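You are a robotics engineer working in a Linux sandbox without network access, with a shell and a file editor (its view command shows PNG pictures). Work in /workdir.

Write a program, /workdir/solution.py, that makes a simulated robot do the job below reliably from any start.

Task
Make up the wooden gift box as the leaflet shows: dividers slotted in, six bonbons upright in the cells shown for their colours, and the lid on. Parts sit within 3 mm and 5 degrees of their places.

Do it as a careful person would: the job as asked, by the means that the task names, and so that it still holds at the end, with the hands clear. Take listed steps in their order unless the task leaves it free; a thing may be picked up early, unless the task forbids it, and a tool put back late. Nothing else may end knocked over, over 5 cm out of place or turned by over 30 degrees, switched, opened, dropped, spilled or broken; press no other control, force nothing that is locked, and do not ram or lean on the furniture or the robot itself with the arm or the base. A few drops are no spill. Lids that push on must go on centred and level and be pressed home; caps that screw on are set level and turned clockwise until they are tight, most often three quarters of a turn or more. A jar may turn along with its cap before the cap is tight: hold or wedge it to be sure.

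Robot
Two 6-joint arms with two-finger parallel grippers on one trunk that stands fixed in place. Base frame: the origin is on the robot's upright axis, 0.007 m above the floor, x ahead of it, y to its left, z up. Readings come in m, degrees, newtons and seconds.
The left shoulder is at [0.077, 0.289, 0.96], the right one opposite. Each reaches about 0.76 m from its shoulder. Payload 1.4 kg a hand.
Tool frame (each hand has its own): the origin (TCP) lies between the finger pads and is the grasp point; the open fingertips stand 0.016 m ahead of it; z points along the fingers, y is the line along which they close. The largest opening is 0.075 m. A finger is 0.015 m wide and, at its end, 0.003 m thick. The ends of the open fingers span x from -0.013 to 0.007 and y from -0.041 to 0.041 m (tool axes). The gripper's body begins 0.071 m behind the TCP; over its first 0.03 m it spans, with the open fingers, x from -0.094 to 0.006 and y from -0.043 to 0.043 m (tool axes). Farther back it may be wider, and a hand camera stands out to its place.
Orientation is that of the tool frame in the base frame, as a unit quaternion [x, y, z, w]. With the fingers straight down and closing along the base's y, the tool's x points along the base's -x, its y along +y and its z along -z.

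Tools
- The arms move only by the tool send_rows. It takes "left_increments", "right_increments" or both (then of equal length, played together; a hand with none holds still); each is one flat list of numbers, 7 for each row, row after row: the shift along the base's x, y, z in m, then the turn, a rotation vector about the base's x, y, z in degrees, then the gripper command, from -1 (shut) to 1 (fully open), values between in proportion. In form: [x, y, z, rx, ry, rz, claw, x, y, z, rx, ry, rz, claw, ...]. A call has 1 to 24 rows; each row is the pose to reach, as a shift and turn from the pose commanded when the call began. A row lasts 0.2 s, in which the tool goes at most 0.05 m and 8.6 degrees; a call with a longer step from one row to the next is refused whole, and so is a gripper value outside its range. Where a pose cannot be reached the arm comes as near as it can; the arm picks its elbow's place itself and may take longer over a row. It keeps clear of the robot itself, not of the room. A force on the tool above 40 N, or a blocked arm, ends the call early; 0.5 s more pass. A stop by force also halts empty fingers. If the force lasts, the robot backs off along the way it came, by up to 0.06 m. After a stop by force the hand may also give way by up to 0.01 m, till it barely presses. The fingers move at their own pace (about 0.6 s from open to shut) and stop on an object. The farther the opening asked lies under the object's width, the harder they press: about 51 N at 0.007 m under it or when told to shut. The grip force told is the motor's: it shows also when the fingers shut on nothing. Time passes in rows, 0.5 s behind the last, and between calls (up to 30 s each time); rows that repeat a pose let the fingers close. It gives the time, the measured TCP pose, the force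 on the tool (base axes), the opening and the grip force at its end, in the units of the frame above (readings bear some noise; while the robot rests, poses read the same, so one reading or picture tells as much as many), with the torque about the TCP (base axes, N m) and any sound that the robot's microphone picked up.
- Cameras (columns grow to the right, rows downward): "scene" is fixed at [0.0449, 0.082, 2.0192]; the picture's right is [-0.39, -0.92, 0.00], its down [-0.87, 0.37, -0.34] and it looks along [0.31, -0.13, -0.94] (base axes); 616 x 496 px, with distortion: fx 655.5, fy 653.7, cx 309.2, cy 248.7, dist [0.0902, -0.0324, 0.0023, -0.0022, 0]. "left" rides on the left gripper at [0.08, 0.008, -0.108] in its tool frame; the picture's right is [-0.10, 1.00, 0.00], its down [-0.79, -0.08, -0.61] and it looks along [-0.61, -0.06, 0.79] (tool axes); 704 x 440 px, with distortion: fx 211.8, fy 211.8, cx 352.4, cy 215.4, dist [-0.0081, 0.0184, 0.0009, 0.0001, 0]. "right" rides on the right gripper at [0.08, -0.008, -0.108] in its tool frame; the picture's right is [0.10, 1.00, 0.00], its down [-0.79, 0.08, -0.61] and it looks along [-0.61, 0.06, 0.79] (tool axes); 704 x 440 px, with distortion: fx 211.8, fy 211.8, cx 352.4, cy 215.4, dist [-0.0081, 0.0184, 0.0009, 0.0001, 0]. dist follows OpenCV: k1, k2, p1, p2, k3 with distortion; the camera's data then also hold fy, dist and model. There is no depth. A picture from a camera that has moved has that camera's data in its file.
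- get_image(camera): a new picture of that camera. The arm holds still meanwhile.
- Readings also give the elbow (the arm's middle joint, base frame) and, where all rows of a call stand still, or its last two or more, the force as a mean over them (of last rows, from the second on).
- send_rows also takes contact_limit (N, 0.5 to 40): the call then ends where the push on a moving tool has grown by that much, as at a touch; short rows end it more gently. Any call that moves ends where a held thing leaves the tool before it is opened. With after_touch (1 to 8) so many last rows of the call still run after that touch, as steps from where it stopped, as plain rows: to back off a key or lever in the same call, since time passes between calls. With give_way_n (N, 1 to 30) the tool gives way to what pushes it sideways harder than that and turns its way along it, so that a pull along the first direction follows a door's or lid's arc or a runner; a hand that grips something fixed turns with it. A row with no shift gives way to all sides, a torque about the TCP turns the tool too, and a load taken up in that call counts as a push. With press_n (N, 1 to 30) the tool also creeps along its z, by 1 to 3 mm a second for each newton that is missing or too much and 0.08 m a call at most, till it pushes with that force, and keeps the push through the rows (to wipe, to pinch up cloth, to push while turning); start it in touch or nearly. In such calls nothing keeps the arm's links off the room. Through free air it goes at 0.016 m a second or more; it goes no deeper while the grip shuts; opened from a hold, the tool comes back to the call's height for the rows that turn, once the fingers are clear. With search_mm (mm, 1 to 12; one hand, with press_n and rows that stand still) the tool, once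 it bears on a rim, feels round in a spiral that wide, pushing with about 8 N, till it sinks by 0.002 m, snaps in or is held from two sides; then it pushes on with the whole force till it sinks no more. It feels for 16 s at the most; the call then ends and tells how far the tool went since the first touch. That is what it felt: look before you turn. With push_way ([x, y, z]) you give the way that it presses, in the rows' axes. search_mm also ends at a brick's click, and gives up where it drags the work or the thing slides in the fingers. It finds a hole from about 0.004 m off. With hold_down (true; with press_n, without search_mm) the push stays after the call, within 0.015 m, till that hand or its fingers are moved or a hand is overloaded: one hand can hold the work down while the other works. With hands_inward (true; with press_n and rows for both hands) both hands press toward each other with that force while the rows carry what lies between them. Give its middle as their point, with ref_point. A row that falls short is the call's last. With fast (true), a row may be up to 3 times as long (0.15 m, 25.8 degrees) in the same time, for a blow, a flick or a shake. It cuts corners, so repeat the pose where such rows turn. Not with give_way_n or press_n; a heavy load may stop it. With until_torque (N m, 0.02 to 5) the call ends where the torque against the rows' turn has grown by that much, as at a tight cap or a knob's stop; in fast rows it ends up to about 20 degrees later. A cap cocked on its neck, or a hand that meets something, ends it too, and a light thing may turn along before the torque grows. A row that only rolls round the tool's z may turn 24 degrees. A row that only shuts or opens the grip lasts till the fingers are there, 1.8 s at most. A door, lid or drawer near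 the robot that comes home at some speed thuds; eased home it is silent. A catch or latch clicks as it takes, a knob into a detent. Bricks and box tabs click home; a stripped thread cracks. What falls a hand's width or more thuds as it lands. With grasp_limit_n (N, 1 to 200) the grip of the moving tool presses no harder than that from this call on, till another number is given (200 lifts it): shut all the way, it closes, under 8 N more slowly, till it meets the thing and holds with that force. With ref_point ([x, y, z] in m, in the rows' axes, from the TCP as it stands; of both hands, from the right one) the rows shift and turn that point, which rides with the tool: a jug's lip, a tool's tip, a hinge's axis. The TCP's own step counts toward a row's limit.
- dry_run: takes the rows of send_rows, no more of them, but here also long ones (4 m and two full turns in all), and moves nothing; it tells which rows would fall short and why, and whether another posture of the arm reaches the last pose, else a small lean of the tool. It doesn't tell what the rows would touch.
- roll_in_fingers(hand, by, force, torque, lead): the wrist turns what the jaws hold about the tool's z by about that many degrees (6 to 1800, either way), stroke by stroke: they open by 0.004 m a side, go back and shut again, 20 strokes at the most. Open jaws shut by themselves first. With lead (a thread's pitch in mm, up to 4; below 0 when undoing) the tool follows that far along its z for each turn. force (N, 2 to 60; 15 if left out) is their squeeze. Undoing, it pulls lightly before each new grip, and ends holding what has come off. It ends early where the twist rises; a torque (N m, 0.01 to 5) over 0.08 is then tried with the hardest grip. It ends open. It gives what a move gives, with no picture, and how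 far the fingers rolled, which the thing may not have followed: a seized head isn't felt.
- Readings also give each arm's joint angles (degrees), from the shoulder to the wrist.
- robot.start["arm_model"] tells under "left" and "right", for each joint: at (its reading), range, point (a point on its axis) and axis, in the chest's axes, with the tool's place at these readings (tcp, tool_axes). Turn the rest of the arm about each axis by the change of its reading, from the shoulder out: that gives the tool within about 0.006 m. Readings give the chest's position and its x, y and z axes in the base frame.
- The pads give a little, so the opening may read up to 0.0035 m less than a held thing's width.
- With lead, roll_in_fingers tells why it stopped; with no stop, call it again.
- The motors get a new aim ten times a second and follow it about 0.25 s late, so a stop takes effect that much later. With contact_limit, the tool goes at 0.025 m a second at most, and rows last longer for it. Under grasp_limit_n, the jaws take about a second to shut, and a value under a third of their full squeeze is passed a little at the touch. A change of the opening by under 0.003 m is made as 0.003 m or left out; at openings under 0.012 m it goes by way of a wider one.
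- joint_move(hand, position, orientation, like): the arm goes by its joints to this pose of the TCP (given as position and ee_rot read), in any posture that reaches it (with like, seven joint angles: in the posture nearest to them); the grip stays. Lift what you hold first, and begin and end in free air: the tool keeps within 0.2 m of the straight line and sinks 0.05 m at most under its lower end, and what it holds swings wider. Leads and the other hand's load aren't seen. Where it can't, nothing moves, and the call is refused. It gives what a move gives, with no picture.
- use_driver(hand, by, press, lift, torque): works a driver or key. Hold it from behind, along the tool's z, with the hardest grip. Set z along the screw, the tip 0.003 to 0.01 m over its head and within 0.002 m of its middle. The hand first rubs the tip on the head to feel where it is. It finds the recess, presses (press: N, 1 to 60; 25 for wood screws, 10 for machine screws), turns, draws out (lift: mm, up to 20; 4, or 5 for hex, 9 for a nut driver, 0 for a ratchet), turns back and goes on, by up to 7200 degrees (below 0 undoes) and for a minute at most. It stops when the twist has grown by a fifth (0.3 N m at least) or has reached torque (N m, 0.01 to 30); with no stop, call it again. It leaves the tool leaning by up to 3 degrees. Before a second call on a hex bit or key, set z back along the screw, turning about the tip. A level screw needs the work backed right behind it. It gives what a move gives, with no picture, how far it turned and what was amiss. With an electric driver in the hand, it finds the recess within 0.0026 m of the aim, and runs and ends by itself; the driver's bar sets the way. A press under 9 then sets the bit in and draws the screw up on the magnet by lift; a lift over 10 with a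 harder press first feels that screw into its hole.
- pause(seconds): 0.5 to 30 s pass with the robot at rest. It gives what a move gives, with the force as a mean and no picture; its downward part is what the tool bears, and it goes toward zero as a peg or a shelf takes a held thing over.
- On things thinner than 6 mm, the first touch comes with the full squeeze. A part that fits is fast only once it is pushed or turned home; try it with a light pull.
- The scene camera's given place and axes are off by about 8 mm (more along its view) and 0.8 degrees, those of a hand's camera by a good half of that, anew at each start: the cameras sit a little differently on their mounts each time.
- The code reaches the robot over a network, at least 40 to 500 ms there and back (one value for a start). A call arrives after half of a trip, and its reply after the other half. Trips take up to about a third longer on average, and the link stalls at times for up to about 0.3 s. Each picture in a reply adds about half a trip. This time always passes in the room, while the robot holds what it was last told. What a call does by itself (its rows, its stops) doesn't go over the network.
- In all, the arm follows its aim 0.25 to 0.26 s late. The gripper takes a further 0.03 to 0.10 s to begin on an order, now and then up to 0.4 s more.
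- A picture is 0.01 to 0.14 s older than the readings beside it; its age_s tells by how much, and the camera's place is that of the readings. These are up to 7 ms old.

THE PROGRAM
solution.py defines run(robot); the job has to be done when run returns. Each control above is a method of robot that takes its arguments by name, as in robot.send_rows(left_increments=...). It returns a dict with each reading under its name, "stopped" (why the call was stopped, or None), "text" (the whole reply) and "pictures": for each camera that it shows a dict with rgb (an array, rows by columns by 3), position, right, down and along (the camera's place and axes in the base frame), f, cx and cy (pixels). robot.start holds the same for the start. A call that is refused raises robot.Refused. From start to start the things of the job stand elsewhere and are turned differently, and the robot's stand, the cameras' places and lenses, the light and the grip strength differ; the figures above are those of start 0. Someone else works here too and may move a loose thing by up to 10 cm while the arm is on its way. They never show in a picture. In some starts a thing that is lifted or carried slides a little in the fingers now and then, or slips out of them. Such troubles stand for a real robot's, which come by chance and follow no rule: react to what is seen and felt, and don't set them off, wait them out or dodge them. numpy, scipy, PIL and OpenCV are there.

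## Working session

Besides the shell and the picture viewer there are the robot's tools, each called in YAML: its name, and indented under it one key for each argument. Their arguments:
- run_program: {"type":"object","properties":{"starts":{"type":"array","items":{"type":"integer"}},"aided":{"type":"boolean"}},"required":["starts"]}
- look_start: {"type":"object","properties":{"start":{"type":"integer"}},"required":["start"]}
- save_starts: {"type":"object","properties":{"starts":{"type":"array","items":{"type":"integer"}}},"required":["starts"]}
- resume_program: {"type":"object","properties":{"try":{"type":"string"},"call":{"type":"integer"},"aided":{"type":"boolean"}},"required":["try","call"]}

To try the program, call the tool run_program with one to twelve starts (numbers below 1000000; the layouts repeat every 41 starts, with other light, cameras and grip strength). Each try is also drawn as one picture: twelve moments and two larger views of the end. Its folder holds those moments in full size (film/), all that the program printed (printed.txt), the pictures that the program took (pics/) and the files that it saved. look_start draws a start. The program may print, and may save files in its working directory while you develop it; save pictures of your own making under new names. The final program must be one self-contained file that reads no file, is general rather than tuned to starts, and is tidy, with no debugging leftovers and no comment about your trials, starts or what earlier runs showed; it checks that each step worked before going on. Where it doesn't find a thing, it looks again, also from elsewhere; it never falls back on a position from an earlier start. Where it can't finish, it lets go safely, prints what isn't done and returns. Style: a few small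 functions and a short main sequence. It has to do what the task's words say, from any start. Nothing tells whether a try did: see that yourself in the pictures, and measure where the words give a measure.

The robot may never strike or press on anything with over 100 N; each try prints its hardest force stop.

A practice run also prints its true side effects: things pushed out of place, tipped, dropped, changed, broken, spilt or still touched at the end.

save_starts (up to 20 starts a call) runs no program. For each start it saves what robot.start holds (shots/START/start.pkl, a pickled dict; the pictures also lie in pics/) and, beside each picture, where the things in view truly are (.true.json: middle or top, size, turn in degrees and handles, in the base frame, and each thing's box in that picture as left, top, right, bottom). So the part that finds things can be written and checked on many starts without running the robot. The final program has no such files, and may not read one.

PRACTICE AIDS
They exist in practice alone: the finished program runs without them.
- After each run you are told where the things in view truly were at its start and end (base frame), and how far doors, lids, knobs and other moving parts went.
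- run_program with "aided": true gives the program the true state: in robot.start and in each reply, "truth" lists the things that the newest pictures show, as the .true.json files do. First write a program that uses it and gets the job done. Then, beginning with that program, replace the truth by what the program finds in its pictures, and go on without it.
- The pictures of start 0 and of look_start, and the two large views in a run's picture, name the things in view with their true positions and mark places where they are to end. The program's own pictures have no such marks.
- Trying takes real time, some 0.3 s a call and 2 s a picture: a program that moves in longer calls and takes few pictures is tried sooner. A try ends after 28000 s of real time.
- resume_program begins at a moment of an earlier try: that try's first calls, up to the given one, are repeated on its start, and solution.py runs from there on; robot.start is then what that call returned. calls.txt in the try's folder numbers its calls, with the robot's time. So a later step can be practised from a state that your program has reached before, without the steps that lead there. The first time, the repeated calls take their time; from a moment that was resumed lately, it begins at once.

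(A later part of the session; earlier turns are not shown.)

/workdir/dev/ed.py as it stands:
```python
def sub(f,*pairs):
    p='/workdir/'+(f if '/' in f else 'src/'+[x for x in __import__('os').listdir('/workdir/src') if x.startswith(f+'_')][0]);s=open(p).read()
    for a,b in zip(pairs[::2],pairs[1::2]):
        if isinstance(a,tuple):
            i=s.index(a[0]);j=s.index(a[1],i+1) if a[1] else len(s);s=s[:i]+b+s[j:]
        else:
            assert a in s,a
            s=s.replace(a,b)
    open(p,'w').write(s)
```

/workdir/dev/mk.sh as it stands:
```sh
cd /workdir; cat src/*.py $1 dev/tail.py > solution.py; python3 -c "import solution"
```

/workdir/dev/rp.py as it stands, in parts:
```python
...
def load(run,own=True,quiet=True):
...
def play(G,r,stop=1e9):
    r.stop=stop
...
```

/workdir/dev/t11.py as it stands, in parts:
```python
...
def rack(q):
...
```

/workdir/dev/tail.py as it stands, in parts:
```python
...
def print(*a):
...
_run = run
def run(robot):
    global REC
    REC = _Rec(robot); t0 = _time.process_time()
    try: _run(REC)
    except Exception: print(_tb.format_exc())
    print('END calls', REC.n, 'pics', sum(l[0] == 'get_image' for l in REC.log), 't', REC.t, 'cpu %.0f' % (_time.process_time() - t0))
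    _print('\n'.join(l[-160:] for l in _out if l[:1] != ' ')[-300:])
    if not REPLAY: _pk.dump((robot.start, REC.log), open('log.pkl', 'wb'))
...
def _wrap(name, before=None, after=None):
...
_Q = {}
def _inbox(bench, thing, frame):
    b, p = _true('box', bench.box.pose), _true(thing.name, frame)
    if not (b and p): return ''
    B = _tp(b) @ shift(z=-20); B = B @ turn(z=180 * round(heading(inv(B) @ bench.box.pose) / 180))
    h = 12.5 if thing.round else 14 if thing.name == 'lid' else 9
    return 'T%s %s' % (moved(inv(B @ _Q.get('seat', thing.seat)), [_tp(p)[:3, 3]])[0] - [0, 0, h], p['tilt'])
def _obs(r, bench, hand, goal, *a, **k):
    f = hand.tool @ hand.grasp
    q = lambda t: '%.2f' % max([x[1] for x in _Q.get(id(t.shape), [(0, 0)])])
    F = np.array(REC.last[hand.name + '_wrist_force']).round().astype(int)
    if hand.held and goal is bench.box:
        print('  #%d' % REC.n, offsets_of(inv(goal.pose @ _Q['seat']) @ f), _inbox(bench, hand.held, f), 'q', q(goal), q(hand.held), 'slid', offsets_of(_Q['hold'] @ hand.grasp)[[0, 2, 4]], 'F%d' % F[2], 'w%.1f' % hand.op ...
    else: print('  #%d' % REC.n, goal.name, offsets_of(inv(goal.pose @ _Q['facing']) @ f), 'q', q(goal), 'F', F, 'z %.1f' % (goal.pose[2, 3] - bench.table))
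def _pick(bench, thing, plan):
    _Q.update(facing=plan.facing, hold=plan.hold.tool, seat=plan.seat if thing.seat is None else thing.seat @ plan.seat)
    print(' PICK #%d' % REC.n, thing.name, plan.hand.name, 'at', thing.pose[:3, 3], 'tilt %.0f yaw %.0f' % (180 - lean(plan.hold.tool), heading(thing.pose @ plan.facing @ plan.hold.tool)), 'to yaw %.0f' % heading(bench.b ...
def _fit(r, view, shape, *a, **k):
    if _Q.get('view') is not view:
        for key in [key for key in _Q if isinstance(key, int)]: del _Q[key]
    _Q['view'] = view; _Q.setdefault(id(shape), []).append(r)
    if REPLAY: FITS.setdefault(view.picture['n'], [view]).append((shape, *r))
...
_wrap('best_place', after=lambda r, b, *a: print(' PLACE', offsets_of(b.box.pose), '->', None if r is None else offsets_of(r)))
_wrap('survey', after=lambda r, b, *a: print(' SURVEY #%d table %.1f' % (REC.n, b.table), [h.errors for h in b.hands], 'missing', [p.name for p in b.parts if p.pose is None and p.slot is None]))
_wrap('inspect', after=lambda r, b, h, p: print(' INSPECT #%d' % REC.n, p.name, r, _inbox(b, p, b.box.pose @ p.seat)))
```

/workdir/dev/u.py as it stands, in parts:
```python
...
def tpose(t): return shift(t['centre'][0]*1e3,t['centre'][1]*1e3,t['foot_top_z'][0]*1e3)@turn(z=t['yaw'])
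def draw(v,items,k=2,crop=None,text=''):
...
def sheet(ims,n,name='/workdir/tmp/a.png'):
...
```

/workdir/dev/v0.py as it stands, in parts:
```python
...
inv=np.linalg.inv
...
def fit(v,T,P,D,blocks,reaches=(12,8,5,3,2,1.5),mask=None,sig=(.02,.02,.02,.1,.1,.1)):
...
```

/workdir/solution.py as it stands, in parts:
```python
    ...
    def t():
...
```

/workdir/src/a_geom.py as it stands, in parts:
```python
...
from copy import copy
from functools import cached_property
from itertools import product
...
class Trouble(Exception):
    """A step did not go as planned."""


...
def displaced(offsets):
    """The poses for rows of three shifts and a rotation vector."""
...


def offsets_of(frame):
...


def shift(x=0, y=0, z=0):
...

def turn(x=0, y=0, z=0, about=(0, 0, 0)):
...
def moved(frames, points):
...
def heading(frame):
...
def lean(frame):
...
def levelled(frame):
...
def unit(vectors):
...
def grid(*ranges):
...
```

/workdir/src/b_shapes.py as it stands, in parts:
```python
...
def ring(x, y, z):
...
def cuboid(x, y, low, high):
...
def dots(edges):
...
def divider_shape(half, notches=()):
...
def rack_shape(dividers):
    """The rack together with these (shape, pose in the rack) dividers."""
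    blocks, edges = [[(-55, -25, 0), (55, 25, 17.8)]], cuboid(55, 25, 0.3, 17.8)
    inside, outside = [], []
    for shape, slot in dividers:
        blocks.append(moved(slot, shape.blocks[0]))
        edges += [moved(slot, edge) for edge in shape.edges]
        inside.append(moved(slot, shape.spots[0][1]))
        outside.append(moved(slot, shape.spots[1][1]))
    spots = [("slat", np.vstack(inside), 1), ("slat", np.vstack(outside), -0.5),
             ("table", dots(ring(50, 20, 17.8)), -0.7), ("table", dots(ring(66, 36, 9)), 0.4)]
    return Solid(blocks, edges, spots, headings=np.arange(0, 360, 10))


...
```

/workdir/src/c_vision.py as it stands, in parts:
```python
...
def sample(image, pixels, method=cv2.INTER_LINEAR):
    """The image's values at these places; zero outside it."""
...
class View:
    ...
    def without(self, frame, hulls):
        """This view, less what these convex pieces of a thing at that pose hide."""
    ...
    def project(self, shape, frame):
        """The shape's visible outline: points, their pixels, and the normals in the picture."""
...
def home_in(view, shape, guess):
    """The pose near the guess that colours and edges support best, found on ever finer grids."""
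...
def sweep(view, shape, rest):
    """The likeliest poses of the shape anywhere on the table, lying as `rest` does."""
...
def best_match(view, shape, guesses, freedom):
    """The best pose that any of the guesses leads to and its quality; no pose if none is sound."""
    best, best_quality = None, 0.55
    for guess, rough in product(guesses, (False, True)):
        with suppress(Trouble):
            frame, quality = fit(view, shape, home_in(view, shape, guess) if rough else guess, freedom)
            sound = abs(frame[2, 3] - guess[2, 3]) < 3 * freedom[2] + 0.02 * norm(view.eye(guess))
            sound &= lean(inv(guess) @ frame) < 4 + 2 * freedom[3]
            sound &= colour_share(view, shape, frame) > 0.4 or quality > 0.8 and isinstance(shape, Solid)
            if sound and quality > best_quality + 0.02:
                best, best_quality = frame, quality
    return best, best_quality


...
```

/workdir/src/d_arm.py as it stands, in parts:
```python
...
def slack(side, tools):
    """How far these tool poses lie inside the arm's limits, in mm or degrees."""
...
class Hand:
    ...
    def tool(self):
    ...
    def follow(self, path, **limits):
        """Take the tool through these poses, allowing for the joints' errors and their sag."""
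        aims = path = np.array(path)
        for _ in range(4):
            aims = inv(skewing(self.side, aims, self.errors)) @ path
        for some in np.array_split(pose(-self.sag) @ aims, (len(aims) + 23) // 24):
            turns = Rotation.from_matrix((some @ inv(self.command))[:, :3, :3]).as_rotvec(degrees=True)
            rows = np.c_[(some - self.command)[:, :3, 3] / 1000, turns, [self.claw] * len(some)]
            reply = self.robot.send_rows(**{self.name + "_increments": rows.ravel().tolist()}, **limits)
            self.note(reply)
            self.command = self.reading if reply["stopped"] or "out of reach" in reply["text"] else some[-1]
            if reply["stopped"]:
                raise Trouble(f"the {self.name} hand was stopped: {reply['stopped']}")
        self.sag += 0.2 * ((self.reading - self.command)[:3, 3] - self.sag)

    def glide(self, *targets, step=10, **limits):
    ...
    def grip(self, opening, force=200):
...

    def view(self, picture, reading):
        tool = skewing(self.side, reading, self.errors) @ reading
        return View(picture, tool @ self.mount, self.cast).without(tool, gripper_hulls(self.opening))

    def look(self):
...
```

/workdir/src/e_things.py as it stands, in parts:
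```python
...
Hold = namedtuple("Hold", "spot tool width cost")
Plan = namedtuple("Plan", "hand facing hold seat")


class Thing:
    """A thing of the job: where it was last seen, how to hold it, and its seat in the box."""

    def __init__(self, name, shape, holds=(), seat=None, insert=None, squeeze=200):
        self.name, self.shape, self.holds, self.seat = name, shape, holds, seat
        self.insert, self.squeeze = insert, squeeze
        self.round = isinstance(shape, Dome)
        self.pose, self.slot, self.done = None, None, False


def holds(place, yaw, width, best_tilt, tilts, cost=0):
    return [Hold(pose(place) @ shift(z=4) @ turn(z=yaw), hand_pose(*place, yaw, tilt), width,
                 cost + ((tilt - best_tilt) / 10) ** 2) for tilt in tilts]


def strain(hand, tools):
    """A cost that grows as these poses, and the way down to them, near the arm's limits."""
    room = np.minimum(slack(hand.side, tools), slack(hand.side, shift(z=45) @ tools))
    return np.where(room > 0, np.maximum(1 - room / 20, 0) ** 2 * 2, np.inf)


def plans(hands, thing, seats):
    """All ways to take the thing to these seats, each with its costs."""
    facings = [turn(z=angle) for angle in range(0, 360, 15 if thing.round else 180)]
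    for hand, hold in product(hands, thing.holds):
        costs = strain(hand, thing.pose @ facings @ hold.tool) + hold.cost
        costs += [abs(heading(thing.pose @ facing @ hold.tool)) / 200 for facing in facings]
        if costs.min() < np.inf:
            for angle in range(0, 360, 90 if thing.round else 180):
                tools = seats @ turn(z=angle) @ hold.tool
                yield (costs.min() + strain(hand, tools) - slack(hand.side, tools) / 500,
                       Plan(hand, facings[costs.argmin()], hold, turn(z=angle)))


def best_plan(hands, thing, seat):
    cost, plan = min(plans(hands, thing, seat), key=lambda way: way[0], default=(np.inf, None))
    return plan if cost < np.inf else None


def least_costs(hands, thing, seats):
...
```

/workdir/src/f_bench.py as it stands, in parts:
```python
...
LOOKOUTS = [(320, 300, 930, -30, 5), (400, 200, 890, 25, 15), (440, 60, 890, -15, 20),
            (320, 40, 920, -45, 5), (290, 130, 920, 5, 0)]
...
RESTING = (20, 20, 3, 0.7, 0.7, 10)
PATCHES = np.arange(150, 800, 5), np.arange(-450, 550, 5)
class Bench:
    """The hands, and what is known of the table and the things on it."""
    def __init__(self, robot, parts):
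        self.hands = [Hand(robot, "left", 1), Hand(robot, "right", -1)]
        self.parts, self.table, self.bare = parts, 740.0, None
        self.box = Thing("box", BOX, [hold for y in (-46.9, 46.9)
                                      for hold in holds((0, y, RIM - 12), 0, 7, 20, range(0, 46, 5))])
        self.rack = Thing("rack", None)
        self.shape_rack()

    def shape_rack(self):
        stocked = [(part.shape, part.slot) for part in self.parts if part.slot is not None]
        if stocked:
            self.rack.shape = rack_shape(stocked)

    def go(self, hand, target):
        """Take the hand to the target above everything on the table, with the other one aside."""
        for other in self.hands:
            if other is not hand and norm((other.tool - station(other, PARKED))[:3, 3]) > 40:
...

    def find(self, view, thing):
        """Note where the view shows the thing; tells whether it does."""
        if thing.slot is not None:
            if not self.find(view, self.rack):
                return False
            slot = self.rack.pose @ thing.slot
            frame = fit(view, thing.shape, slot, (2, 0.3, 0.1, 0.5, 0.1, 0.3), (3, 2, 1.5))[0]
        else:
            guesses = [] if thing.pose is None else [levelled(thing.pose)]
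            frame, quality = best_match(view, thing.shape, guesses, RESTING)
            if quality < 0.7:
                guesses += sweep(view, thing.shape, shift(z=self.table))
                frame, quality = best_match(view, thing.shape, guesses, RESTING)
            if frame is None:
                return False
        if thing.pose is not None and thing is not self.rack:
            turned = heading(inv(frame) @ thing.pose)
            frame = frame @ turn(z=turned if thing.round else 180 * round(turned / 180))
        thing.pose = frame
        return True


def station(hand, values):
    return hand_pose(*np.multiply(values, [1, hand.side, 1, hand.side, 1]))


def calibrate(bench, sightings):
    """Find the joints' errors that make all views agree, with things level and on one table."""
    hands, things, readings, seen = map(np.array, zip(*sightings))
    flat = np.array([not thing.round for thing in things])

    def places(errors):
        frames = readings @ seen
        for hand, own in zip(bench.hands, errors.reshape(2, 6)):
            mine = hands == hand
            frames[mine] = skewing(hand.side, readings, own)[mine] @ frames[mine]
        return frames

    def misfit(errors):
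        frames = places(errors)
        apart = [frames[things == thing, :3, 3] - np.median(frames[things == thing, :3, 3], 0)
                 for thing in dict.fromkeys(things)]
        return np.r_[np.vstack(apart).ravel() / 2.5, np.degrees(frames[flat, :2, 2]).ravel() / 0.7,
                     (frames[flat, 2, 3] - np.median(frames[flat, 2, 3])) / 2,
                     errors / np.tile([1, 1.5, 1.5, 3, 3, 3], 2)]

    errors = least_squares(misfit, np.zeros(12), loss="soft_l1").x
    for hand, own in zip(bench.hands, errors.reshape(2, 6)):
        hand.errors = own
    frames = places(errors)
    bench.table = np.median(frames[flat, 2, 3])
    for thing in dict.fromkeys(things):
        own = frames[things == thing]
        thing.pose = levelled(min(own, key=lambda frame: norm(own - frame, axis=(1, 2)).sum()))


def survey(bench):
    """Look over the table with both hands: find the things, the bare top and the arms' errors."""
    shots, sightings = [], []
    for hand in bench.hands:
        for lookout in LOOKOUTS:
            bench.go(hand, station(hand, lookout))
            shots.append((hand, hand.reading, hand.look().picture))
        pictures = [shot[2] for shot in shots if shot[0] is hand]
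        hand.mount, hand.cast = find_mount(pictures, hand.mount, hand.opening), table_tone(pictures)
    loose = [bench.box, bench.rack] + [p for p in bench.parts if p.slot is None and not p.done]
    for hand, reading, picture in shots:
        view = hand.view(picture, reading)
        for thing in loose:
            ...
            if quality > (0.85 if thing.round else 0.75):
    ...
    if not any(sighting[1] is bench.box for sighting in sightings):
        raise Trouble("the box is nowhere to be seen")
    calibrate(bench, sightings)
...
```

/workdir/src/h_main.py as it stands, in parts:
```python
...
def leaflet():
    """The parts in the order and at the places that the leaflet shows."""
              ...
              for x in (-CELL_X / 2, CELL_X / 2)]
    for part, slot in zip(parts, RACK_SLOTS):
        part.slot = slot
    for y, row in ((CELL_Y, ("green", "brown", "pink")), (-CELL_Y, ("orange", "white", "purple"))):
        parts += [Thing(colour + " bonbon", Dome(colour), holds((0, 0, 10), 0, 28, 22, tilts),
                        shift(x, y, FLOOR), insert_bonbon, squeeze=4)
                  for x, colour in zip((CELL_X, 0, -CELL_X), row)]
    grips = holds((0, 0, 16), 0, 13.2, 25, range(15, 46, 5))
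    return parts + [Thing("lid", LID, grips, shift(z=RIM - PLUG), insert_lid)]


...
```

View /workdir/start0/pics/000_left.png

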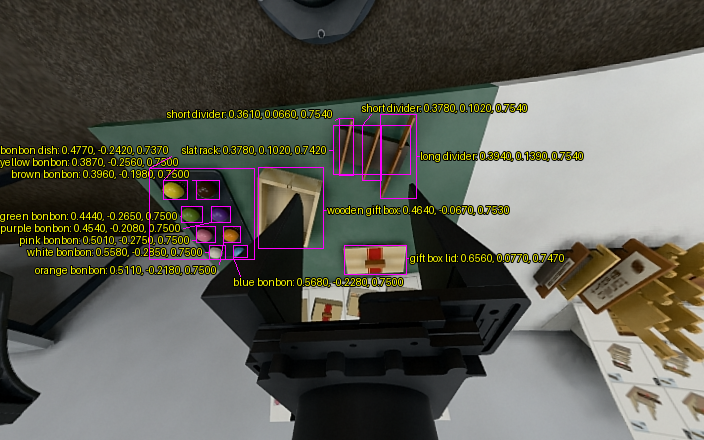

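```bash
cd /workdir && cp -r src tmp/src_012 && cd dev && cat > /tmp/e1.py <<'E'
from ed import sub
sub('b', '''    blocks, edges = [[(-55, -25, 0), (55, 25, 17.8)]], cuboid(55, 25, 0.3, 17.8)
''', '''    blocks, edges = [[(-55, -25, 0), (55, 25, 17.8)]], cuboid(55, 25, 0.3, 17.8)
    edges += [moved(slot, [(-25, side, 5.8), (25, side, 5.8)])
              for slot in RACK_SLOTS[:-len(dividers)] for side in (-1.9, 1.9)]
''')
sub('c', '''    for guess, rough in product(guesses, (False, True)):
        with suppress(Trouble):
            frame, quality = fit(view, shape, home_in(view, shape, guess) if rough else guess, freedom)
''', '''    first_steps = (lambda guess: guess, lambda guess: home_in(view, shape, guess),
                   lambda guess: fit(view, shape, guess, freedom, (12, 8))[0])
    for guess, first_step in product(guesses, first_steps):
        with suppress(Trouble):
            frame, quality = fit(view, shape, first_step(guess), freedom)
''')
sub('d', '''        self.sag += 0.2 * ((self.reading - self.command)[:3, 3] - self.sag)
''', '''        self.allow_for_lag(0.2)

    def allow_for_lag(self, share):
        self.sag += share * np.clip((self.reading - self.command)[:3, 3] - self.sag, -5, 5)
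''', '''    def view(self, picture, reading):''', '''    def is_gripping(self):
        return abs(self.opening + 0.9 - self.hold.width) < 1 + 0.1 * self.hold.width

    def view(self, picture, reading):''')
sub('e', ('class Thing:', 'def holds('), '''class Thing:
    """A thing of the job: where it was last seen, how to hold it, and its seat in the box."""

    def __init__(self, name, shape, holds=(), seat=None, insert=None, squeeze=200):
        self.name, self.shape, self.holds, self.seat = name, shape, holds, seat
        self.insert, self.squeeze = insert, squeeze
        self.round = isinstance(shape, Dome)
        self.home, self.offset = None, np.eye(4)    # what it stands in, and its pose there
        self.lost, self.done = True, False

    @property
    def pose(self):
        return self.home.pose @ self.offset if self.home else self.offset

    def place(self, frame, home=None):
        self.home, self.offset, self.lost = home, inv(home.pose) @ frame if home else frame, False


''', ('def plans(', 'def best_plan('), '''def cramped(thing, hold, way):
    """Whether fingers that lean this far would meet the wall beside a bonbon's cell."""
    return thing.round and lean(hold.tool @ DOWN) > 26 and thing.seat[:2, 3] @ way[:2, 0] < -1


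def plans(hands, thing, seats):
    """All ways to take the thing to these seats, each with its costs."""
    facings = [turn(z=angle) for angle in range(0, 360, 15 if thing.round and not thing.home else 180)]
    in_hand = [(hand, hand.hold) for hand in hands if hand.held is thing]
    for hand, hold in in_hand or product([hand for hand in hands if not hand.held], thing.holds):
        tools = thing.pose @ facings @ hold.tool
        costs = strain(hand, tools) + hold.cost + [abs(heading(tool)) / 200 for tool in tools]
        cost = 0 if in_hand else costs.min()
        for way in [turn(z=angle) for angle in range(0, 360, 90 if thing.round else 180)]:
            if cost < np.inf and not cramped(thing, hold, way):
                tools = seats @ way @ hold.tool
                yield (cost + strain(hand, tools) - slack(hand.side, tools) / 500,
                       Plan(hand, facings[costs.argmin()], hold, way))


''', 'Plan = namedtuple("Plan", "hand facing hold seat")', 'Plan = namedtuple("Plan", "hand facing hold way")')
sub('f', ('        self.rack = Thing("rack", None)', '    def go('), '''        self.rack = Thing("rack", None)
        for divider, slot in zip(parts, RACK_SLOTS):
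            divider.place(slot, self.rack)
        self.shape_rack()

    def shape_rack(self):
        stocked = [(part.shape, part.offset) for part in self.parts if part.home is self.rack]
        if stocked:
            self.rack.shape = rack_shape(stocked)

''', ('    def find(', 'def station('), '''    def find(self, view, thing):
        """Note where the view shows the thing; tells whether it does."""
        if thing.home:
            if self.find(view, thing.home) and thing.home is self.rack:
                frame, _ = fit(view, thing.shape, thing.pose, (2, 0.3, 0.1, 0.5, 0.1, 0.3), (3, 2, 1.5))
                thing.place(frame, self.rack)
            return not thing.home.lost
        guesses = [] if thing.lost else [levelled(thing.pose)]
        frame, quality = best_match(view, thing.shape, guesses, RESTING)
        if quality < 0.8:
            guesses += sweep(view, thing.shape, shift(z=self.table))
            frame, quality = best_match(view, thing.shape, guesses, RESTING)
        thing.lost = quality < (0.75 if thing.lost else 0.6)
        if not thing.lost:
            turned = heading(inv(frame) @ thing.pose)
            symmetry = 1 if thing.round else 360 if thing is self.rack else 180
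            thing.place(frame @ turn(z=symmetry * round(turned / symmetry)))
        return not thing.lost

    def inside(self, view, thing, frame):
        """The view of a thing at this pose in the box, less what stands before it."""
        eye, spot = view.eye(self.box.pose), (inv(self.box.pose) @ frame)[:3, 3]
        walls = [] if thing.shape is LID else list(BOX.blocks[:4])
        hulls = []
        if thing.round:
            walls += [moved(part.seat, part.shape.blocks[0]) for part in self.parts[:3] if part.done]
            hulls += [moved(part.offset, part.shape.points) for part in self.parts if part.round
                      and part.home and norm(eye - part.offset[:3, 3]) < norm(eye - spot) - 10]
        for wall in walls:
            axis, middle = np.ptp(wall, axis=0).argmin(), wall.mean(0)
            if ((eye - middle) * np.sign(middle - spot))[axis] > -4:
                hulls.append(grid(*wall.T))
        return view.without(self.box.pose, hulls)


''', 'thing.pose = levelled(min(own, key=lambda frame: norm(own - frame, axis=(1, 2)).sum()))', 'thing.place(levelled(min(own, key=lambda frame: norm(own - frame, axis=(1, 2)).sum())))',
'[p for p in bench.parts if p.slot is None and not p.done]', '[part for part in bench.parts if not part.home]')
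open('/workdir/src/f_bench.py','a').write('''
def locate(bench, thing):
    """If the thing is not where it was last seen, look for it from one lookout after another."""
    thing = thing.home or thing
    for hand in sorted(bench.hands, key=lambda hand: norm((hand.tool - thing.pose)[:3, 3])):
        for lookout in LOOKOUTS[::-1]:
            if thing.lost and not hand.held:
                bench.go(hand, station(hand, lookout))
                bench.find(hand.look(), thing)
    if thing.lost:
        raise Impossible(f"the {thing.name} is nowhere to be seen")

''')
sub('f','raise Trouble("the box is nowhere to be seen")','raise Impossible("the box is nowhere to be seen")')
sub('a','''    """A step did not go as planned."""
''','''    """A step did not go as planned, but may be tried again."""


class Impossible(Exception):
    """The job cannot be finished."""
''')
open('/workdir/src/g_steps.py','w').write('''
# ---------------------------------------------------------------------------------- handling

ROUGHLY = (2.5, 2.5, 3, 3, 3, 3)
CLOSELY = (1.5, 1.3, 1.5, 2, 2, 1.5)
EXACTLY = (0.9, 0.9, 1.8, 2, 1.5, 0.8)
IN_FINGERS = (0.15, 0.2, 1, 0.5, 2, 0.5)


def check_grasp(hand, view):
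    """See that the thing is still in the fingers, and note if it has slid in them."""
    if not hand.is_gripping():
        raise Trouble(f"the {hand.held.name} is not in the hand")
    shape, before = hand.held.shape, hand.tool @ hand.grasp
    with suppress(Trouble):
        frame, quality = fit(view, shape, before, IN_FINGERS, pivot=hand.hold.spot)
        points, pixels, _ = view.project(shape, frame)
        if quality > 0.55 and norm(view.pixels(before, points) - pixels, axis=1).max() > 1:
            hand.grasp = inv(hand.tool) @ frame


def observe(bench, hand, goal):
    """Look at the goal, and at what the hand holds."""
    whole = view = hand.look()
    before, frame = goal.pose, hand.tool @ hand.grasp
    if hand.held:
        view = view.without(frame, hand.held.shape.hulls(view.eye(frame)))
    if not bench.find(view, goal) or norm(offsets_of(inv(before) @ goal.pose)) > 25:
        raise Trouble(f"the {goal.name} is not where it was")
    if hand.held:
        check_grasp(hand, bench.inside(whole, hand.held, frame))
    return view


def steer(bench, hand, goal, offset, tolerance):
    """Bring what the hand holds, or is about to hold, to this offset from the goal."""
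    for lenience in (1, 1, 1.2, 1.4, 1.7, 2, 2):
        hand.glide(goal.pose @ offset @ inv(hand.grasp))
        observe(bench, hand, goal)
        error = offsets_of(inv(goal.pose @ offset) @ hand.tool @ hand.grasp)
        if (abs(error) / tolerance).max() < lenience:
            return
        if error[2] > 5.5:
            break
        hand.allow_for_lag(0.6)
    raise Trouble(f"the hand does not come into line with the {goal.name}")


def lead(bench, hand, *offsets, step=5):
    """Take the held part through these offsets from the box; nothing may hold it up."""
    hand.glide(*[bench.box.pose @ offset @ inv(hand.grasp) for offset in offsets], step=step)
    observe(bench, hand, bench.box)
    height = (inv(bench.box.pose) @ hand.tool @ hand.grasp)[2, 3]
    if height > max(offsets[-1][2, 3] + 4.5, hand.held.seat[2, 3] + 2.5):
        raise Trouble(f"the {hand.held.name} is caught")


def pick(bench, thing, plan):
    """Take hold of the thing as planned and lift it a little."""
    hand, hold, boxed = plan.hand, plan.hold, thing.home is bench.box
    hand.hold, hand.grasp = hold, inv(hold.tool)
    above = shift(z=36 if boxed else 24) @ plan.facing @ hold.tool
    hand.grip(hold.width + (3 if boxed and thing.round else 16))
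    bench.go(hand, thing.pose @ above)
    observe(bench, hand, thing)
    hand.glide(thing.pose @ above)
    steer(bench, hand, thing, plan.facing, CLOSELY)
    hand.grip(0, thing.squeeze)
    if not hand.is_gripping():
        hand.grip(hand.opening + 3)
        raise Trouble(f"the fingers have missed the {thing.name}")
    error = offsets_of(inv(hand.tool @ hand.grasp @ hold.spot) @ thing.pose @ plan.facing @ hold.spot)
    hand.grasp = hand.grasp @ hold.spot @ displaced(error * [1, 0, 1, 0, 1, 0]) @ inv(hold.spot)
    hand.held = thing
    thing.place(thing.pose)
    bench.shape_rack()
    hand.glide(shift(z=16) @ hand.tool, step=6)


def let_go(hand, gap):
    """Open the fingers by this much and draw them up."""
    hand.grip(hand.opening + gap, hand.held.squeeze)
    hand.held = None
    hand.glide(shift(z=45) @ hand.tool)


def slanted(seat, corner, inward, height, rise=0):
    """A pose over the seat in which one corner hangs lower than the next ones, by this rise."""
    sides = np.sign([*corner, 0])
    x, y = (np.degrees(rise / 2 / reach) if reach else 0 for reach in corner)
    return seat @ pose(height * UP - inward * sides) @ turn(-y, x, about=(*corner, 0))


def insert_long(bench, hand, seat):
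    """Hook one end into its groove, draw it to the groove's back, and swing the other end in."""
    at = partial(slanted, shift(z=RIM - FLOOR) @ seat, (-LONG, 0))
    steer(bench, hand, bench.box, at(1.6, 5, 12), EXACTLY)
    lead(bench, hand, at(1.6, -7, 12))
    lead(bench, hand, at(-2, -7, 12), at(-4, -8), step=3)
    lead(bench, hand, shift(z=-2.5) @ seat)
    let_go(hand, 14)


def insert_short(bench, hand, seat):
    """Slip the divider between the walls end first, then set its notch over the long one's."""
    at = partial(slanted, shift(z=RIM - FLOOR) @ seat, (-SHORT, 0))
    steer(bench, hand, bench.box, at(5.5, 5, 12), ROUGHLY)
    lead(bench, hand, at(5.5, -5, 12), at(-2, -5, 12), at(-4, -7), step=4)
    steer(bench, hand, bench.box, shift(z=SLAT + 4) @ seat, EXACTLY * np.array([2, 1, 1.5, 1, 1, 1]))
    lead(bench, hand, shift(z=11) @ seat)
    lead(bench, hand, shift(z=-2.5) @ seat)
    let_go(hand, 14)


def insert_bonbon(bench, hand, seat):
    """Lower the bonbon into its cell, leaning off the wall so that the fingers have room to open."""
    bonbon, seat = hand.held, seat @ turn(x=4 * np.sign(round(seat[:2, 3] @ seat[:2, 1])))
    steer(bench, hand, bench.box, shift(z=21) @ seat, CLOSELY * np.array([1.5, 1, 2, 1, 1, 1]))
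    steer(bench, hand, bench.box, shift(z=1.2) @ seat, EXACTLY * np.array([1, 1.5, 1, 1, 2, 3]))
    low = hand.tool
    let_go(hand, 2.5)
    if not bench.find(hand.look(), bench.box):
        hand.glide(low)
        hand.grip(0, bonbon.squeeze)
        hand.held = bonbon
        raise Trouble("the box has come up with the fingers")


def insert_lid(bench, hand, seat):
    """Dip one corner of the lid's plug into the box, draw it into the corner, and press it home."""
    at = partial(slanted, shift(z=PLUG) @ seat, (-64, -43))
    steer(bench, hand, bench.box, at(3, 5, 7.5), CLOSELY)
    lead(bench, hand, at(3, -4.5, 7.5))
    lead(bench, hand, at(-2, -4.5, 7.5), at(-3.5, -6), step=3)
    lead(bench, hand, shift(z=-4) @ seat)
    let_go(hand, 16)


# ------------------------------------------------------------------------------------- steps

def best_place(bench):
    """The free place for the box from which the remaining parts are put in most easily."""
    box = bench.box
    patches = grid(*PATCHES, [bench.table]).reshape(len(PATCHES[0]), -1, 3)
    under_box = (abs(moved(inv(box.pose), patches)[..., :2]) < (82, 60)).all(-1)
    room = 5 * cv2.distanceTransform(np.uint8(bench.bare | under_box), cv2.DIST_L2, 5)
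    middles = patches[::2, ::2][room[::2, ::2] > 55]
    places = np.concatenate([pose(middles) @ turn(z=angle) for angle in range(0, 360, 15)])
    rims = moved(places, dots(ring(72, 50, 0)))[..., :2] - patches[0, 0, :2]
    gaps = sample(room, rims[..., ::-1] / 5).min(1)
    places, gaps = np.concatenate([[box.pose], places[gaps > 12]]), np.r_[99, gaps[gaps > 12]]
    costs = sum(least_costs(bench.hands, part, places @ part.seat) * (0.3 if part.round else 1)
                for part in bench.parts if not part.done)
    costs += np.maximum(30 - gaps, 0) / 6 + norm(places[:, :2, 3] - box.pose[:2, 3], axis=1) / 200
    carrying = least_costs(bench.hands, box, places)[1:]
    costs[1:] += np.where(carrying < 100, 3 + carrying / 10, np.inf)
    return places[costs.argmin()] if costs.argmin() else None


def move_box(bench, place):
    """Carry the box by one of its walls to this place."""
    box = bench.box
    locate(bench, box)
    plan = best_plan(bench.hands, box, place)
    hand = plan.hand
    if not hand.held:
        pick(bench, box, plan)
        hand.grasp = hand.grasp @ inv(plan.facing)
        hand.hold = plan.hold._replace(spot=plan.facing @ plan.hold.spot, tool=plan.facing @ plan.hold.tool)
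    place = place @ best_plan(bench.hands, box, place).way
    bench.go(hand, shift(z=14) @ place @ inv(hand.grasp))
    check_grasp(hand, hand.look())
    hand.glide(shift(z=-1) @ place @ inv(hand.grasp), step=3)
    box.place(place)
    let_go(hand, 14)
    observe(bench, hand, box)


def make_room(bench):
    """Set the box where the hands can fill it, unless it stands well enough."""
    for thing in [bench.box] + bench.parts:
        locate(bench, thing)
    place = best_place(bench)
    if place is not None:
        persist(move_box, bench, place)


def inspect(bench, hand, part):
    """Measure how the part sits in the box, and whether the other bonbons have kept their places."""
    box, view = bench.box, hand.look()
    bench.find(view.without(part.pose, LID.hulls(None) if part.shape is LID else []), box)
    for thing in [p for p in bench.parts if p.round and part.round and p.done] + [part]:
        freedom = (3, 3, 0.1, 0.1, 0.1, 0.1) if thing.round else (0.5, 0.5, 3, 1, 2, 1)
        frame, quality = best_match(bench.inside(view, thing, thing.pose), thing.shape, [thing.pose], freedom)
        if frame is not None:
            error = offsets_of(inv(thing.pose) @ frame)
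            print(' SEAT', thing.name, error, '%.2f' % quality, _inbox(bench, thing, thing.pose, thing.offset))
        else:
            print(' SEAT', thing.name, None)
    part.done = True


def put_in(bench, part):
    """Fetch the part, unless a hand holds it already, set it into its seat and check it there."""
    locate(bench, bench.box)
    locate(bench, part)
    if least_costs(bench.hands, part, [bench.box.pose @ part.seat]) >= 100:
        make_room(bench)
    plan = best_plan(bench.hands, part, bench.box.pose @ part.seat)
    hand, seat = plan.hand, part.seat @ plan.way
    if not hand.held:
        pick(bench, part, plan)
    bench.go(hand, bench.box.pose @ shift(z=RIM + 14 - seat[2, 3]) @ seat @ inv(hand.grasp))
    observe(bench, hand, bench.box)
    part.insert(bench, hand, seat)
    part.place(bench.box.pose @ seat, bench.box)
    inspect(bench, hand, part)


def back_off(bench):
    """Lift the hands clear of everything, and note if one has lost what it held."""
    for hand in bench.hands:
        with suppress(Trouble):
            if hand.tool[2, 3] < bench.table + 75:
                hand.glide(shift(z=bench.table + 80 - hand.tool[2, 3]) @ hand.tool, step=6)
        if hand.held:
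            hand.grip(0, hand.held.squeeze)
            if not hand.is_gripping():
                hand.held.lost, hand.held = True, None


def persist(step, bench, *arguments):
    """Do the step, backing off and trying again when it goes wrong."""
    for _ in range(8):
        try:
            return step(bench, *arguments)
        except Trouble as trouble:
            print("Trying again:", trouble)
            back_off(bench)
    raise Impossible("a step went wrong too often")

''')
sub('e','''    return plan if cost < np.inf else None
''','''    if cost == np.inf:
        raise Impossible(f"no hand can take the {thing.name} to its place")
    return plan
''')
sub('h', '''    for part, slot in zip(parts, RACK_SLOTS):
        part.slot = slot
''','', 'holds((0, 0, 10), 0, 28, 22, tilts)','holds((0, 0, 10), 0, 28.4, 18, tilts)',
'    grips = holds((0, 0, 16), 0, 13.2, 25, range(15, 46, 5))\n','''    grips = holds((0, 0, 16), 0, 13.2, 20, tilts) + holds((0, 0, 16), 90, 47.2, 20, range(10, 46, 5), cost=1)
''', ('def run(', None), '''def run(robot):
    bench = Bench(robot, leaflet())
    survey(bench)
    make_room(bench)
    for part in bench.parts:
        persist(put_in, bench, part)
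''')
sub('dev/tail.py', 'def _inbox(bench, thing, frame):','def _inbox(bench, thing, frame, seat=None):', "B @ _Q.get('seat', thing.seat)", "B @ (_Q['seat'] if seat is None else seat)",
"seat=plan.seat if thing.seat is None else thing.seat @ plan.seat)", "seat=plan.way if thing.seat is None else thing.seat @ plan.way)",
"if p.pose is None and p.slot is None]", "if p.lost]",
("_wrap('inspect'", None), '''def _bp(plan, hands, thing, seat): _Q.update(seat=plan.way if thing.seat is None else thing.seat @ plan.way)
_wrap('best_plan', after=_bp); _wrap('back_off', before=lambda *a: print(' BACK #%d' % REC.n))
''', "    if _Q.get('view') is not view:", "    if _Q.get('view') is not view.picture:", "_Q['view'] = view;", "_Q['view'] = view.picture;",
"'slid', offsets_of(_Q['hold'] @ hand.grasp)[[0, 2, 4]]", "'slid', offsets_of(inv(hand.hold.spot) @ hand.hold.tool @ hand.grasp @ hand.hold.spot)[[0, 2, 4]]")
E
python3 - < /tmp/e1.py && cd .. && sh dev/mk.sh && cat dev/u.py dev/t21.py
```

```text
import sys,glob,pickle,json,os,time
exec(''.join(open(f).read() for f in sorted(glob.glob('/workdir/src/*.py'))))
np.set_printoptions(precision=1,suppress=True,linewidth=200)
def tpose(t): return shift(t['centre'][0]*1e3,t['centre'][1]*1e3,t['foot_top_z'][0]*1e3)@turn(z=t['yaw'])
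def draw(v,items,k=2,crop=None,text=''):
    im=cv2.resize(v.picture['rgb'],None,fx=k,fy=k,interpolation=cv2.INTER_CUBIC);al=[]
    for shape,T,col in items:
        if T is None: continue
        try: uv=v.project(shape,T)[1]
        except Trouble: uv=v.pixels(T,shape.outline(v.eye(T))[0])
        al.append(uv)
        for u in uv: cv2.circle(im,tuple(int(round(a)) for a in (u+.5)*k-.5),int(k>=2),col,-1)
    if crop:
        c=((al[0].min(0)+al[0].max(0))/2*k).astype(int) if al else np.array([352,150])*k;w,h=crop
        x0=int(np.clip(c[0]-w//2,0,im.shape[1]-w));y0=int(np.clip(c[1]-h//2,0,im.shape[0]-h));im=im[y0:y0+h,x0:x0+w]
    im=np.ascontiguousarray(im);cv2.putText(im,str(text),(3,16),0,.55,(255,255,0),2)
    return im
def sheet(ims,n,name='/workdir/tmp/a.png'):
    ims=list(ims)
    while len(ims)%n: ims.append(ims[0]*0)
    cv2.imwrite(name,np.vstack([np.hstack(ims[r:r+n]) for r in range(0,len(ims),n)])[:,:,::-1])
from u import *
import v0
np.set_printoptions(precision=2,suppress=True,linewidth=200)
def hist(run,c):
    start,log=pickle.load(open(glob.glob(f'runs/*{run}')[0]+'/log.pkl','rb'))
    rd=lambda d,s:pose(np.array(d[s+'_position']),Rotation.from_quat(d[s+'_ee_rot']).as_matrix())
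    C=rd(start,c);H=[]
    for i,(n,kw,o) in enumerate(log):
        if c+'_increments' in kw:
            r=np.reshape(kw[c+'_increments'],(-1,7));C=pose(C[:3,3]+r[-1,:3],turn(*r[-1,3:6])[:3,:3]@C[:3,:3])
            H.append((i+1,len(r),o['t'],v0.joints(c,C)[0],v0.joints(c,rd(o,c))[0],r[-1,:3]*1e3,(rd(o,c)-C)[:3,3]*1e3))
    return H
if __name__=='__main__':
  H=hist('011_start20','right')
  for a,b in zip(H,H[1:]):
    if b[0]>261: print(b[0],b[1],'%.1f'%(b[2]-a[2]),'dq',b[3]-a[3],'lag',b[4]-b[3],b[5].round(1),b[6].round(1))
```

```bash
cd /workdir && sed -i 's/from functools import cached_property/from functools import cached_property, partial/' src/a_geom.py && sh dev/mk.sh && cat > dev/t24.py <<'E'
from u import *
for s in range(41):
    st=pickle.load(open(f'/workdir/shots/{s}/start.pkl','rb'));T={}
    for f in glob.glob(f'/workdir/shots/{s}/**/*.true.json',recursive=True):
        for x in json.load(open(f)): T[x['name']]=x
    class R: start=st
    b=Bench(R,leaflet());b.box.place(tpose(T['wooden gift box']));b.table=b.box.pose[2,3]
    out=[]
    for p in b.parts[3:]:
        if p.name=='lid': p.place(shift(8,0,-5)@tpose(T['gift box lid']))
        elif p.name in T: p.place(shift(8,0,-5)@tpose(T[p.name]))
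        else: continue
        try:
            pl=best_plan(b.hands,p,shift(430,0,b.table)@turn(z=45)@p.seat);tl=p.pose@pl.facing@pl.hold.tool
            if lean(tl@DOWN)>27 or pl.hold.width>40: out.append('%s %s t%.0f w%.0f sl%.0f cam%s'%(p.name[:5],pl.hand.name[0],lean(tl@DOWN),pl.hold.width,slack(pl.hand.side,tl),moved(inv(b.box.pose)@tl,[(80,0,-108)])[0].round()))
        except Impossible: out.append(p.name+' IMPOSSIBLE %s'%p.pose[:3,3])
    if out: print(s,'; '.join(out))
E
cd dev && python3 t24.py; cat > t25.py <<'E'
import rp,numpy as np
from u import *
G,r=rp.load('012_start20');rp.play(G,r,83)
for n in (79,82):
    v,*F=G['FITS'][n];v.__class__=View
    T=F[0][1];sh=rack_shape([(divider_shape(SHORT),RACK_SLOTS[2])])
    f,q=best_match(v,sh,[T],RESTING);print(q,offsets_of(inv(T)@f))
E
python3 t25.py
```

```text
0.7459893048128342 [-0.1 -0.2  0.3 -0.  -0.3 -0.3]
0.7205479452054795 [-0.1 -0.2  0.3 -0.  -0.2 -0.2]Traceback (most recent call last):
  File "/workdir/dev/t24.py", line 5, in <module>
    for x in json.load(open(f)): T[x['name']]=x
                                   ~^^^^^^^^
TypeError: string indices must be integers, not 'str'
```

```bash
cd /workdir/dev && sed -i "s/for x in json.load(open(f)): /for x in json.load(open(f))['things']: /" t24.py && python3 t24.py; cat >> t25.py <<'E'
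    R=[]
    for i in range(30):
        f,q=fit(v,sh,levelled(T)@displaced(np.random.randn(6)*[2,2,2,0,0,2]),(20,20,10,3,3,10));R.append((round(q,2),offsets_of(inv(T)@f),lean(f)))
    print(sorted(R,key=lambda r:-r[0])[:3],lean(T))
print([(n,[round(x[2],2) for x in F[1:]]) for n,F in G['FITS'].items() if n in range(24,31) or n in range(45,56)])
E
python3 t25.py
```

```text
0 lid l t40 w47 sl13 cam[  19. -169.   58.]
2 lid l t20 w47 sl35 cam[ 64. -75. 102.]
3 lid l t40 w47 sl23 cam[-243.   57.   58.]
4 lid l t25 w47 sl22 cam[  80. -261.   92.]
7 lid l t20 w47 sl49 cam[ -88. -266.  102.]
8 white r t30 w28 sl19 cam[-260.   33.   79.]
10 lid l t25 w47 sl39 cam[ -34. -147.   92.]
13 lid l t40 w47 sl23 cam[   2. -212.   58.]
18 lid l t20 w47 sl50 cam[280. -88. 102.]
22 lid l t35 w47 sl14 cam[203. -60.  70.]
24 lid l t35 w47 sl12 cam[117.  23.  70.]
25 lid l t20 w47 sl47 cam[-122.  172.  102.]
27 lid r t35 w13 sl25 cam[ 132. -108.   70.]
28 white r t30 w28 sl27 cam[-221.  -13.   79.]; lid l t30 w47 sl31 cam[ 10. -38.  81.]
29 white r t30 w28 sl18 cam[-255.  140.   79.]; lid l t30 w47 sl30 cam[  84. -140.   81.]
36 orang r t30 w28 sl33 cam[151.  85.  79.]; white r t35 w28 sl7 cam[198. 148.  68.]; lid l t35 w47 sl21 cam[-26.  54.  70.]
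37 lid r t40 w13 sl18 cam[205.  -2.  58.]
39 lid l t25 w47 sl33 cam[-96. 209.  92.]
0.7459893048128342 [-0.1 -0.2  0.3 -0.  -0.3 -0.3]
[(np.float64(0.78), array([-0.2, -0.1,  0.2, -0. , -0.5, -0.4]), np.float64(0.661939424566493)), (np.float64(0.78), array([-0.1, -0.2,  0.3, -0.1, -0. , -0.1]), np.float64(0.6590773652404035)), (np.float64(0.78), array([-0.2, -0.2,  0.3, -0. , -0.5, -0.4]), np.float64(0.6804682369151126))] 0.5974498653205349
0.7205479452054795 [-0.1 -0.2  0.3 -0.  -0.2 -0.2]
[(np.float64(0.73), array([-0.1, -0.2,  0.3, -0. , -0.2, -0.3]), np.float64(0.4011368697790068)), (np.float64(0.72), array([-0.1, -0.2,  0.3, -0. , -0.2, -0.2]), np.float64(0.4160240979944414)), (np.float64(0.72), array([-0.1, -0.2,  0.3, -0. , -0.1, -0.2]), np.float64(0.4158893985964961))] 0.42217905444428366
[(26, [np.float64(0.93), np.float64(0.93), np.float64(0.84)]), (29, [np.float64(0.94), np.float64(0.94), np.float64(0.84)]), (45, [np.float64(0.98), np.float64(0.98), np.float64(0.66)]), (47, [np.float64(0.99), np.float64(0.99), np.float64(0.93)]), (50, [np.float64(0.98), np.float64(0.98), np.float64(0.79)]), (53, [np.float64(0.95), np.float64(0.95), np.float64(0.9)])]
```

```bash
cd /workdir/dev && cat > t25.py <<'E'
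import rp,numpy as np
from u import *
G,r=rp.load('012_start20');rp.play(G,r,83);ims=[]
for n in (79,82):
    v,*F=G['FITS'][n];v.__class__=View
    T=F[0][1];sh=rack_shape([(divider_shape(SHORT),RACK_SLOTS[2])])
    R=[]
    for i in range(200):
        d=np.random.randn(6)*[1.5,1.5,0,1,1,1.5];d[:3]+=unit(v.eye(T))*np.random.randn()*5
        f,q=fit(v,sh,levelled(T)@displaced(d),(20,20,10,3,3,10));R.append((round(q,2),offsets_of(inv(T)@f),lean(f),f))
    R=sorted(R,key=lambda r:-r[0]);print([x[:3] for x in R[:2]],[float(x[0]) for x in R[:200:10]])
    ims.append(draw(v,[(sh,R[0][3],(0,255,0))],3,(780,480)))
sheet(ims,2)
for n in (50,79): print([(t['name'],t['centre'],t['yaw'],t['tilt']) for t in r.log[n-1][2]['truth'] if 'rack' in t['name'] or 'short' in t['name']], offsets_of(G['FITS'][n][1][1]))
E
python3 t25.py
```

```text
[(np.float64(0.78), array([-0.1, -0.2,  0.3, -0. , -0.5, -0.4]), np.float64(0.6722782045604477)), (np.float64(0.78), array([-0.1, -0.2,  0.3, -0.1, -0. , -0. ]), np.float64(0.6732090465096606))] [0.78, 0.78, 0.77, 0.77, 0.76, 0.76, 0.75, 0.75, 0.75, 0.75, 0.75, 0.75, 0.66, 0.66, 0.66, 0.66, 0.65, 0.5, 0.47, 0.44]
[(np.float64(0.73), array([-0.1, -0.2,  0.3, -0. , -0.1, -0.2]), np.float64(0.4141461114718017)), (np.float64(0.73), array([-0.1, -0.2,  0.3, -0. , -0.2, -0.2]), np.float64(0.40690335300430813))] [0.73, 0.73, 0.72, 0.72, 0.72, 0.72, 0.72, 0.72, 0.71, 0.71, 0.69, 0.68, 0.67, 0.67, 0.67, 0.67, 0.66, 0.61, 0.47, 0.4]
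[('short divider', [0.37, 0.196, 0.757], -3.0, 0), ('short divider', [0.368, 0.156, 0.757], -3.0, 0), ('slat rack', [0.37, 0.196, 0.745], -93.0, 0)] [472.9   2.7 731.9   0.2   0.7 103.2]
[('short divider', [0.479, -0.015, 0.75], 13.0, 0), ('short divider', [0.368, 0.158, 0.757], -3.0, 10), ('slat rack', [0.371, 0.197, 0.745], -93.0, 0)] [367.  194.3 730.4  -0.3   0.6 -93.2]
```

View /workdir/tmp/a.png

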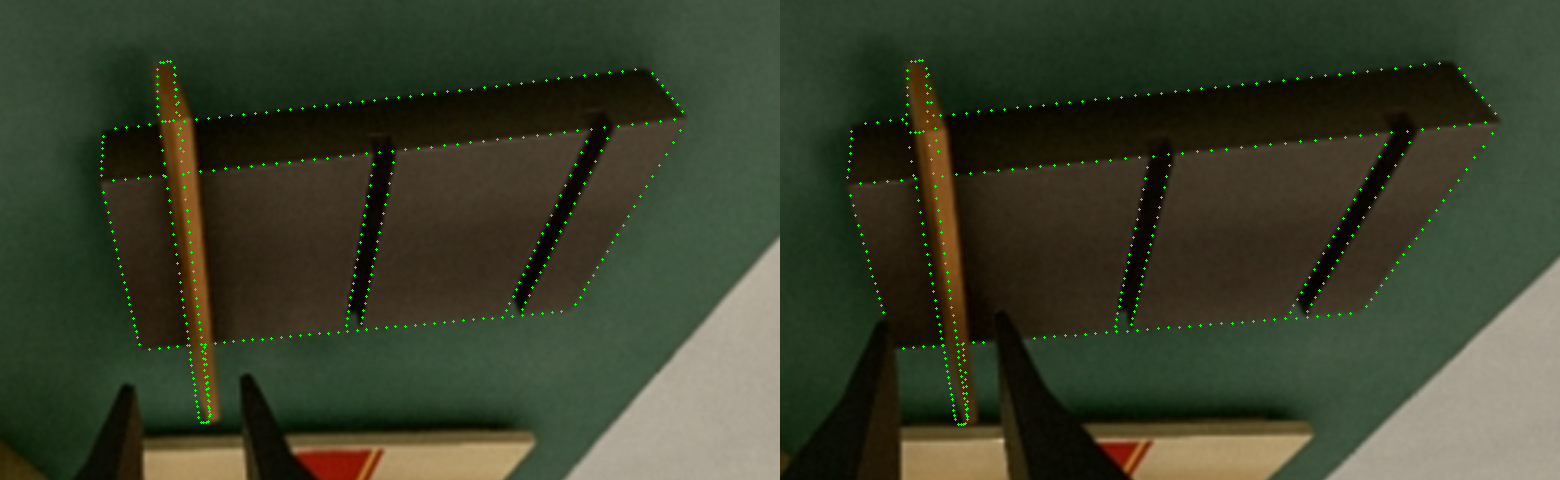

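```bash
cd /workdir/dev && python3 - <<'E'
from ed import sub
sub('b','''        edges += [moved(slot, edge) for edge in shape.edges]
''','''        edges += [moved(slot, edge) for edge in shape.edges[:4]]
''','"""The rack together with these (shape, pose in the rack) dividers."""','"""The rack with these (shape, pose) dividers. They may lean, so only their feet count."""')
sub('f','''                frame, _ = fit(view, thing.shape, thing.pose, (2, 0.3, 0.1, 0.5, 0.1, 0.3), (3, 2, 1.5))
                thing.place(frame, self.rack)
''','''                frame, _ = fit(view, thing.shape, thing.pose, (2, 0.3, 0.1, 6, 0.1, 0.3))
                thing.offset = thing.offset @ shift(x=(inv(thing.pose) @ frame)[0, 3])
''')
E
cat > t26.py <<'E'
import rp,sys,numpy as np
for run in sys.argv[1:]:
    G,r=rp.load(run,False,True);rp.play(G,r,31);o=[]
    for n,(v,*F) in G['FITS'].items():
        R=[(q,T) for s,T,q in F if len(getattr(s,'headings',[]))==36]
        if R: q,T=max(R,key=lambda x:x[0]);o.append('%d:%.2f(%.0f,%.0f,%.0f)'%(n,q,T[0,3],T[1,3],G['heading'](T)))
    print(run,' '.join(o));print('\n'.join(G['_out'][:4]))
E
python3 t26.py 012_start20 012_start5 012_start7 012_start25
```

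```text
012_start20 3:0.85(375,200,-92) 14:0.90(357,206,-91) 5:0.98(374,195,-93) 9:0.74(385,194,-94) 11:0.95(373,195,-93) 18:0.96(360,200,-91) 22:0.91(359,206,-92) 26:0.82(369,195,-93) 29:0.95(367,194,-94)
 SURVEY #22 table 727.5 [array([ 0.4,  1.3, -0.1, -0.1, -1.2,  0.9]), array([-0.3,  0.8,  0.4,  0.2, -1.4,  1.8])] missing []
 PLACE [472.7   1.5 727.5   0.    0.  103.3] -> None
 PICK #22 long divider left at [371.7 233.2 740.5] tilt 20 yaw -4 to yaw -77
  #26 long divider [-0.6 -1.4 21.6 -1.   0.3 -0.7] q 0.83 F [-1  0  1] z 13.1
012_start5 3:0.82(327,234,-107) 14:0.73(357,305,-111) 5:0.82(327,235,71) 9:0.57(353,-2,50) 11:0.96(324,232,-108) 18:0.72(681,688,-64) 20:0.62(313,243,-105) 22:0.97(338,233,-112) 26:0.83(326,244,-107) 29:0.96(325,245,-107)
 SURVEY #22 table 737.2 [array([ 0.5,  1.2,  0.3, -0.7,  1.7, -0.7]), array([ 1.2,  0.9,  0.1, -3. , -0.6, -3. ])] missing []
 PLACE [313.2  55.5 739.7   0.    0.  136.5] -> None
 PICK #22 long divider left at [338.2 284.5 749.4] tilt 20 yaw -16 to yaw -44
  #26 long divider [ 1.3  0.6 21.2 -0.7  0.2 -0.5] q 0.90 F [0 1 1] z 13.0
012_start7 3:0.82(369,217,-62) 14:0.82(377,227,-63) 5:0.90(373,215,-62) 7:0.44(579,319,-107) 9:0.86(380,209,117) 11:0.81(376,213,-65) 18:0.93(369,213,-62) 22:0.85(371,208,-62) 26:0.93(365,205,-62) 29:0.88(365,206,-62)
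 SURVEY #22 table 731.4 [array([ 0.9,  1.1,  0.4, -0.8, -2.9, -0.3]), array([-0.1,  1.2, -0.5,  0.2, -0.2, -0.8])] missing []
 PLACE [538.4  67.8 731.2   0.    0.   32.8] -> None
 PICK #22 long divider left at [348.8 239.2 743.4] tilt 20 yaw 28 to yaw 33
  #26 long divider [ 1.  -1.8 21.6 -0.1  0.7 -0.1] q 0.95 F [0 0 1] z 13.2
012_start25 3:0.86(349,126,-103) 14:0.85(313,144,-106) 5:0.80(336,121,-101) 9:0.91(312,119,-104) 11:0.95(325,125,-103) 18:0.59(323,136,-106) 20:0.98(317,156,-106) 22:0.95(316,153,-106)
 SURVEY #22 table 736.2 [array([-1.2,  0.6,  0.1,  1.3,  2.2,  5.1]), array([-0.4,  0.5,  0.6,  1.4, -1. ,  2.7])] missing []
 PLACE [548.6   4.4 735.8   0.    0.   -7. ] -> [480.  -10.  736.2   0.    0.  -60. ]
 PICK #22 box left at [548.6   4.4 735.8] tilt 25 yaw -7 to yaw -7
  #27 box [-1.4 -2.3 20.9  0.3  0.1  0.2] q 0.98 F [0 0 0] z 2.2
```

```bash
cd /workdir/dev && python3 - <<'E'
from ed import sub
sub('b','shape.edges[:4]]','shape.edges[:4 if len(dividers) < 3 else None]]','"""The rack with these (shape, pose) dividers. They may lean, so only their feet count."""','"""The rack with these (shape, pose) dividers. Once it is touched they may lean in their slots."""')
E
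cd .. && sh dev/mk.sh
```

```text
(no output)
```

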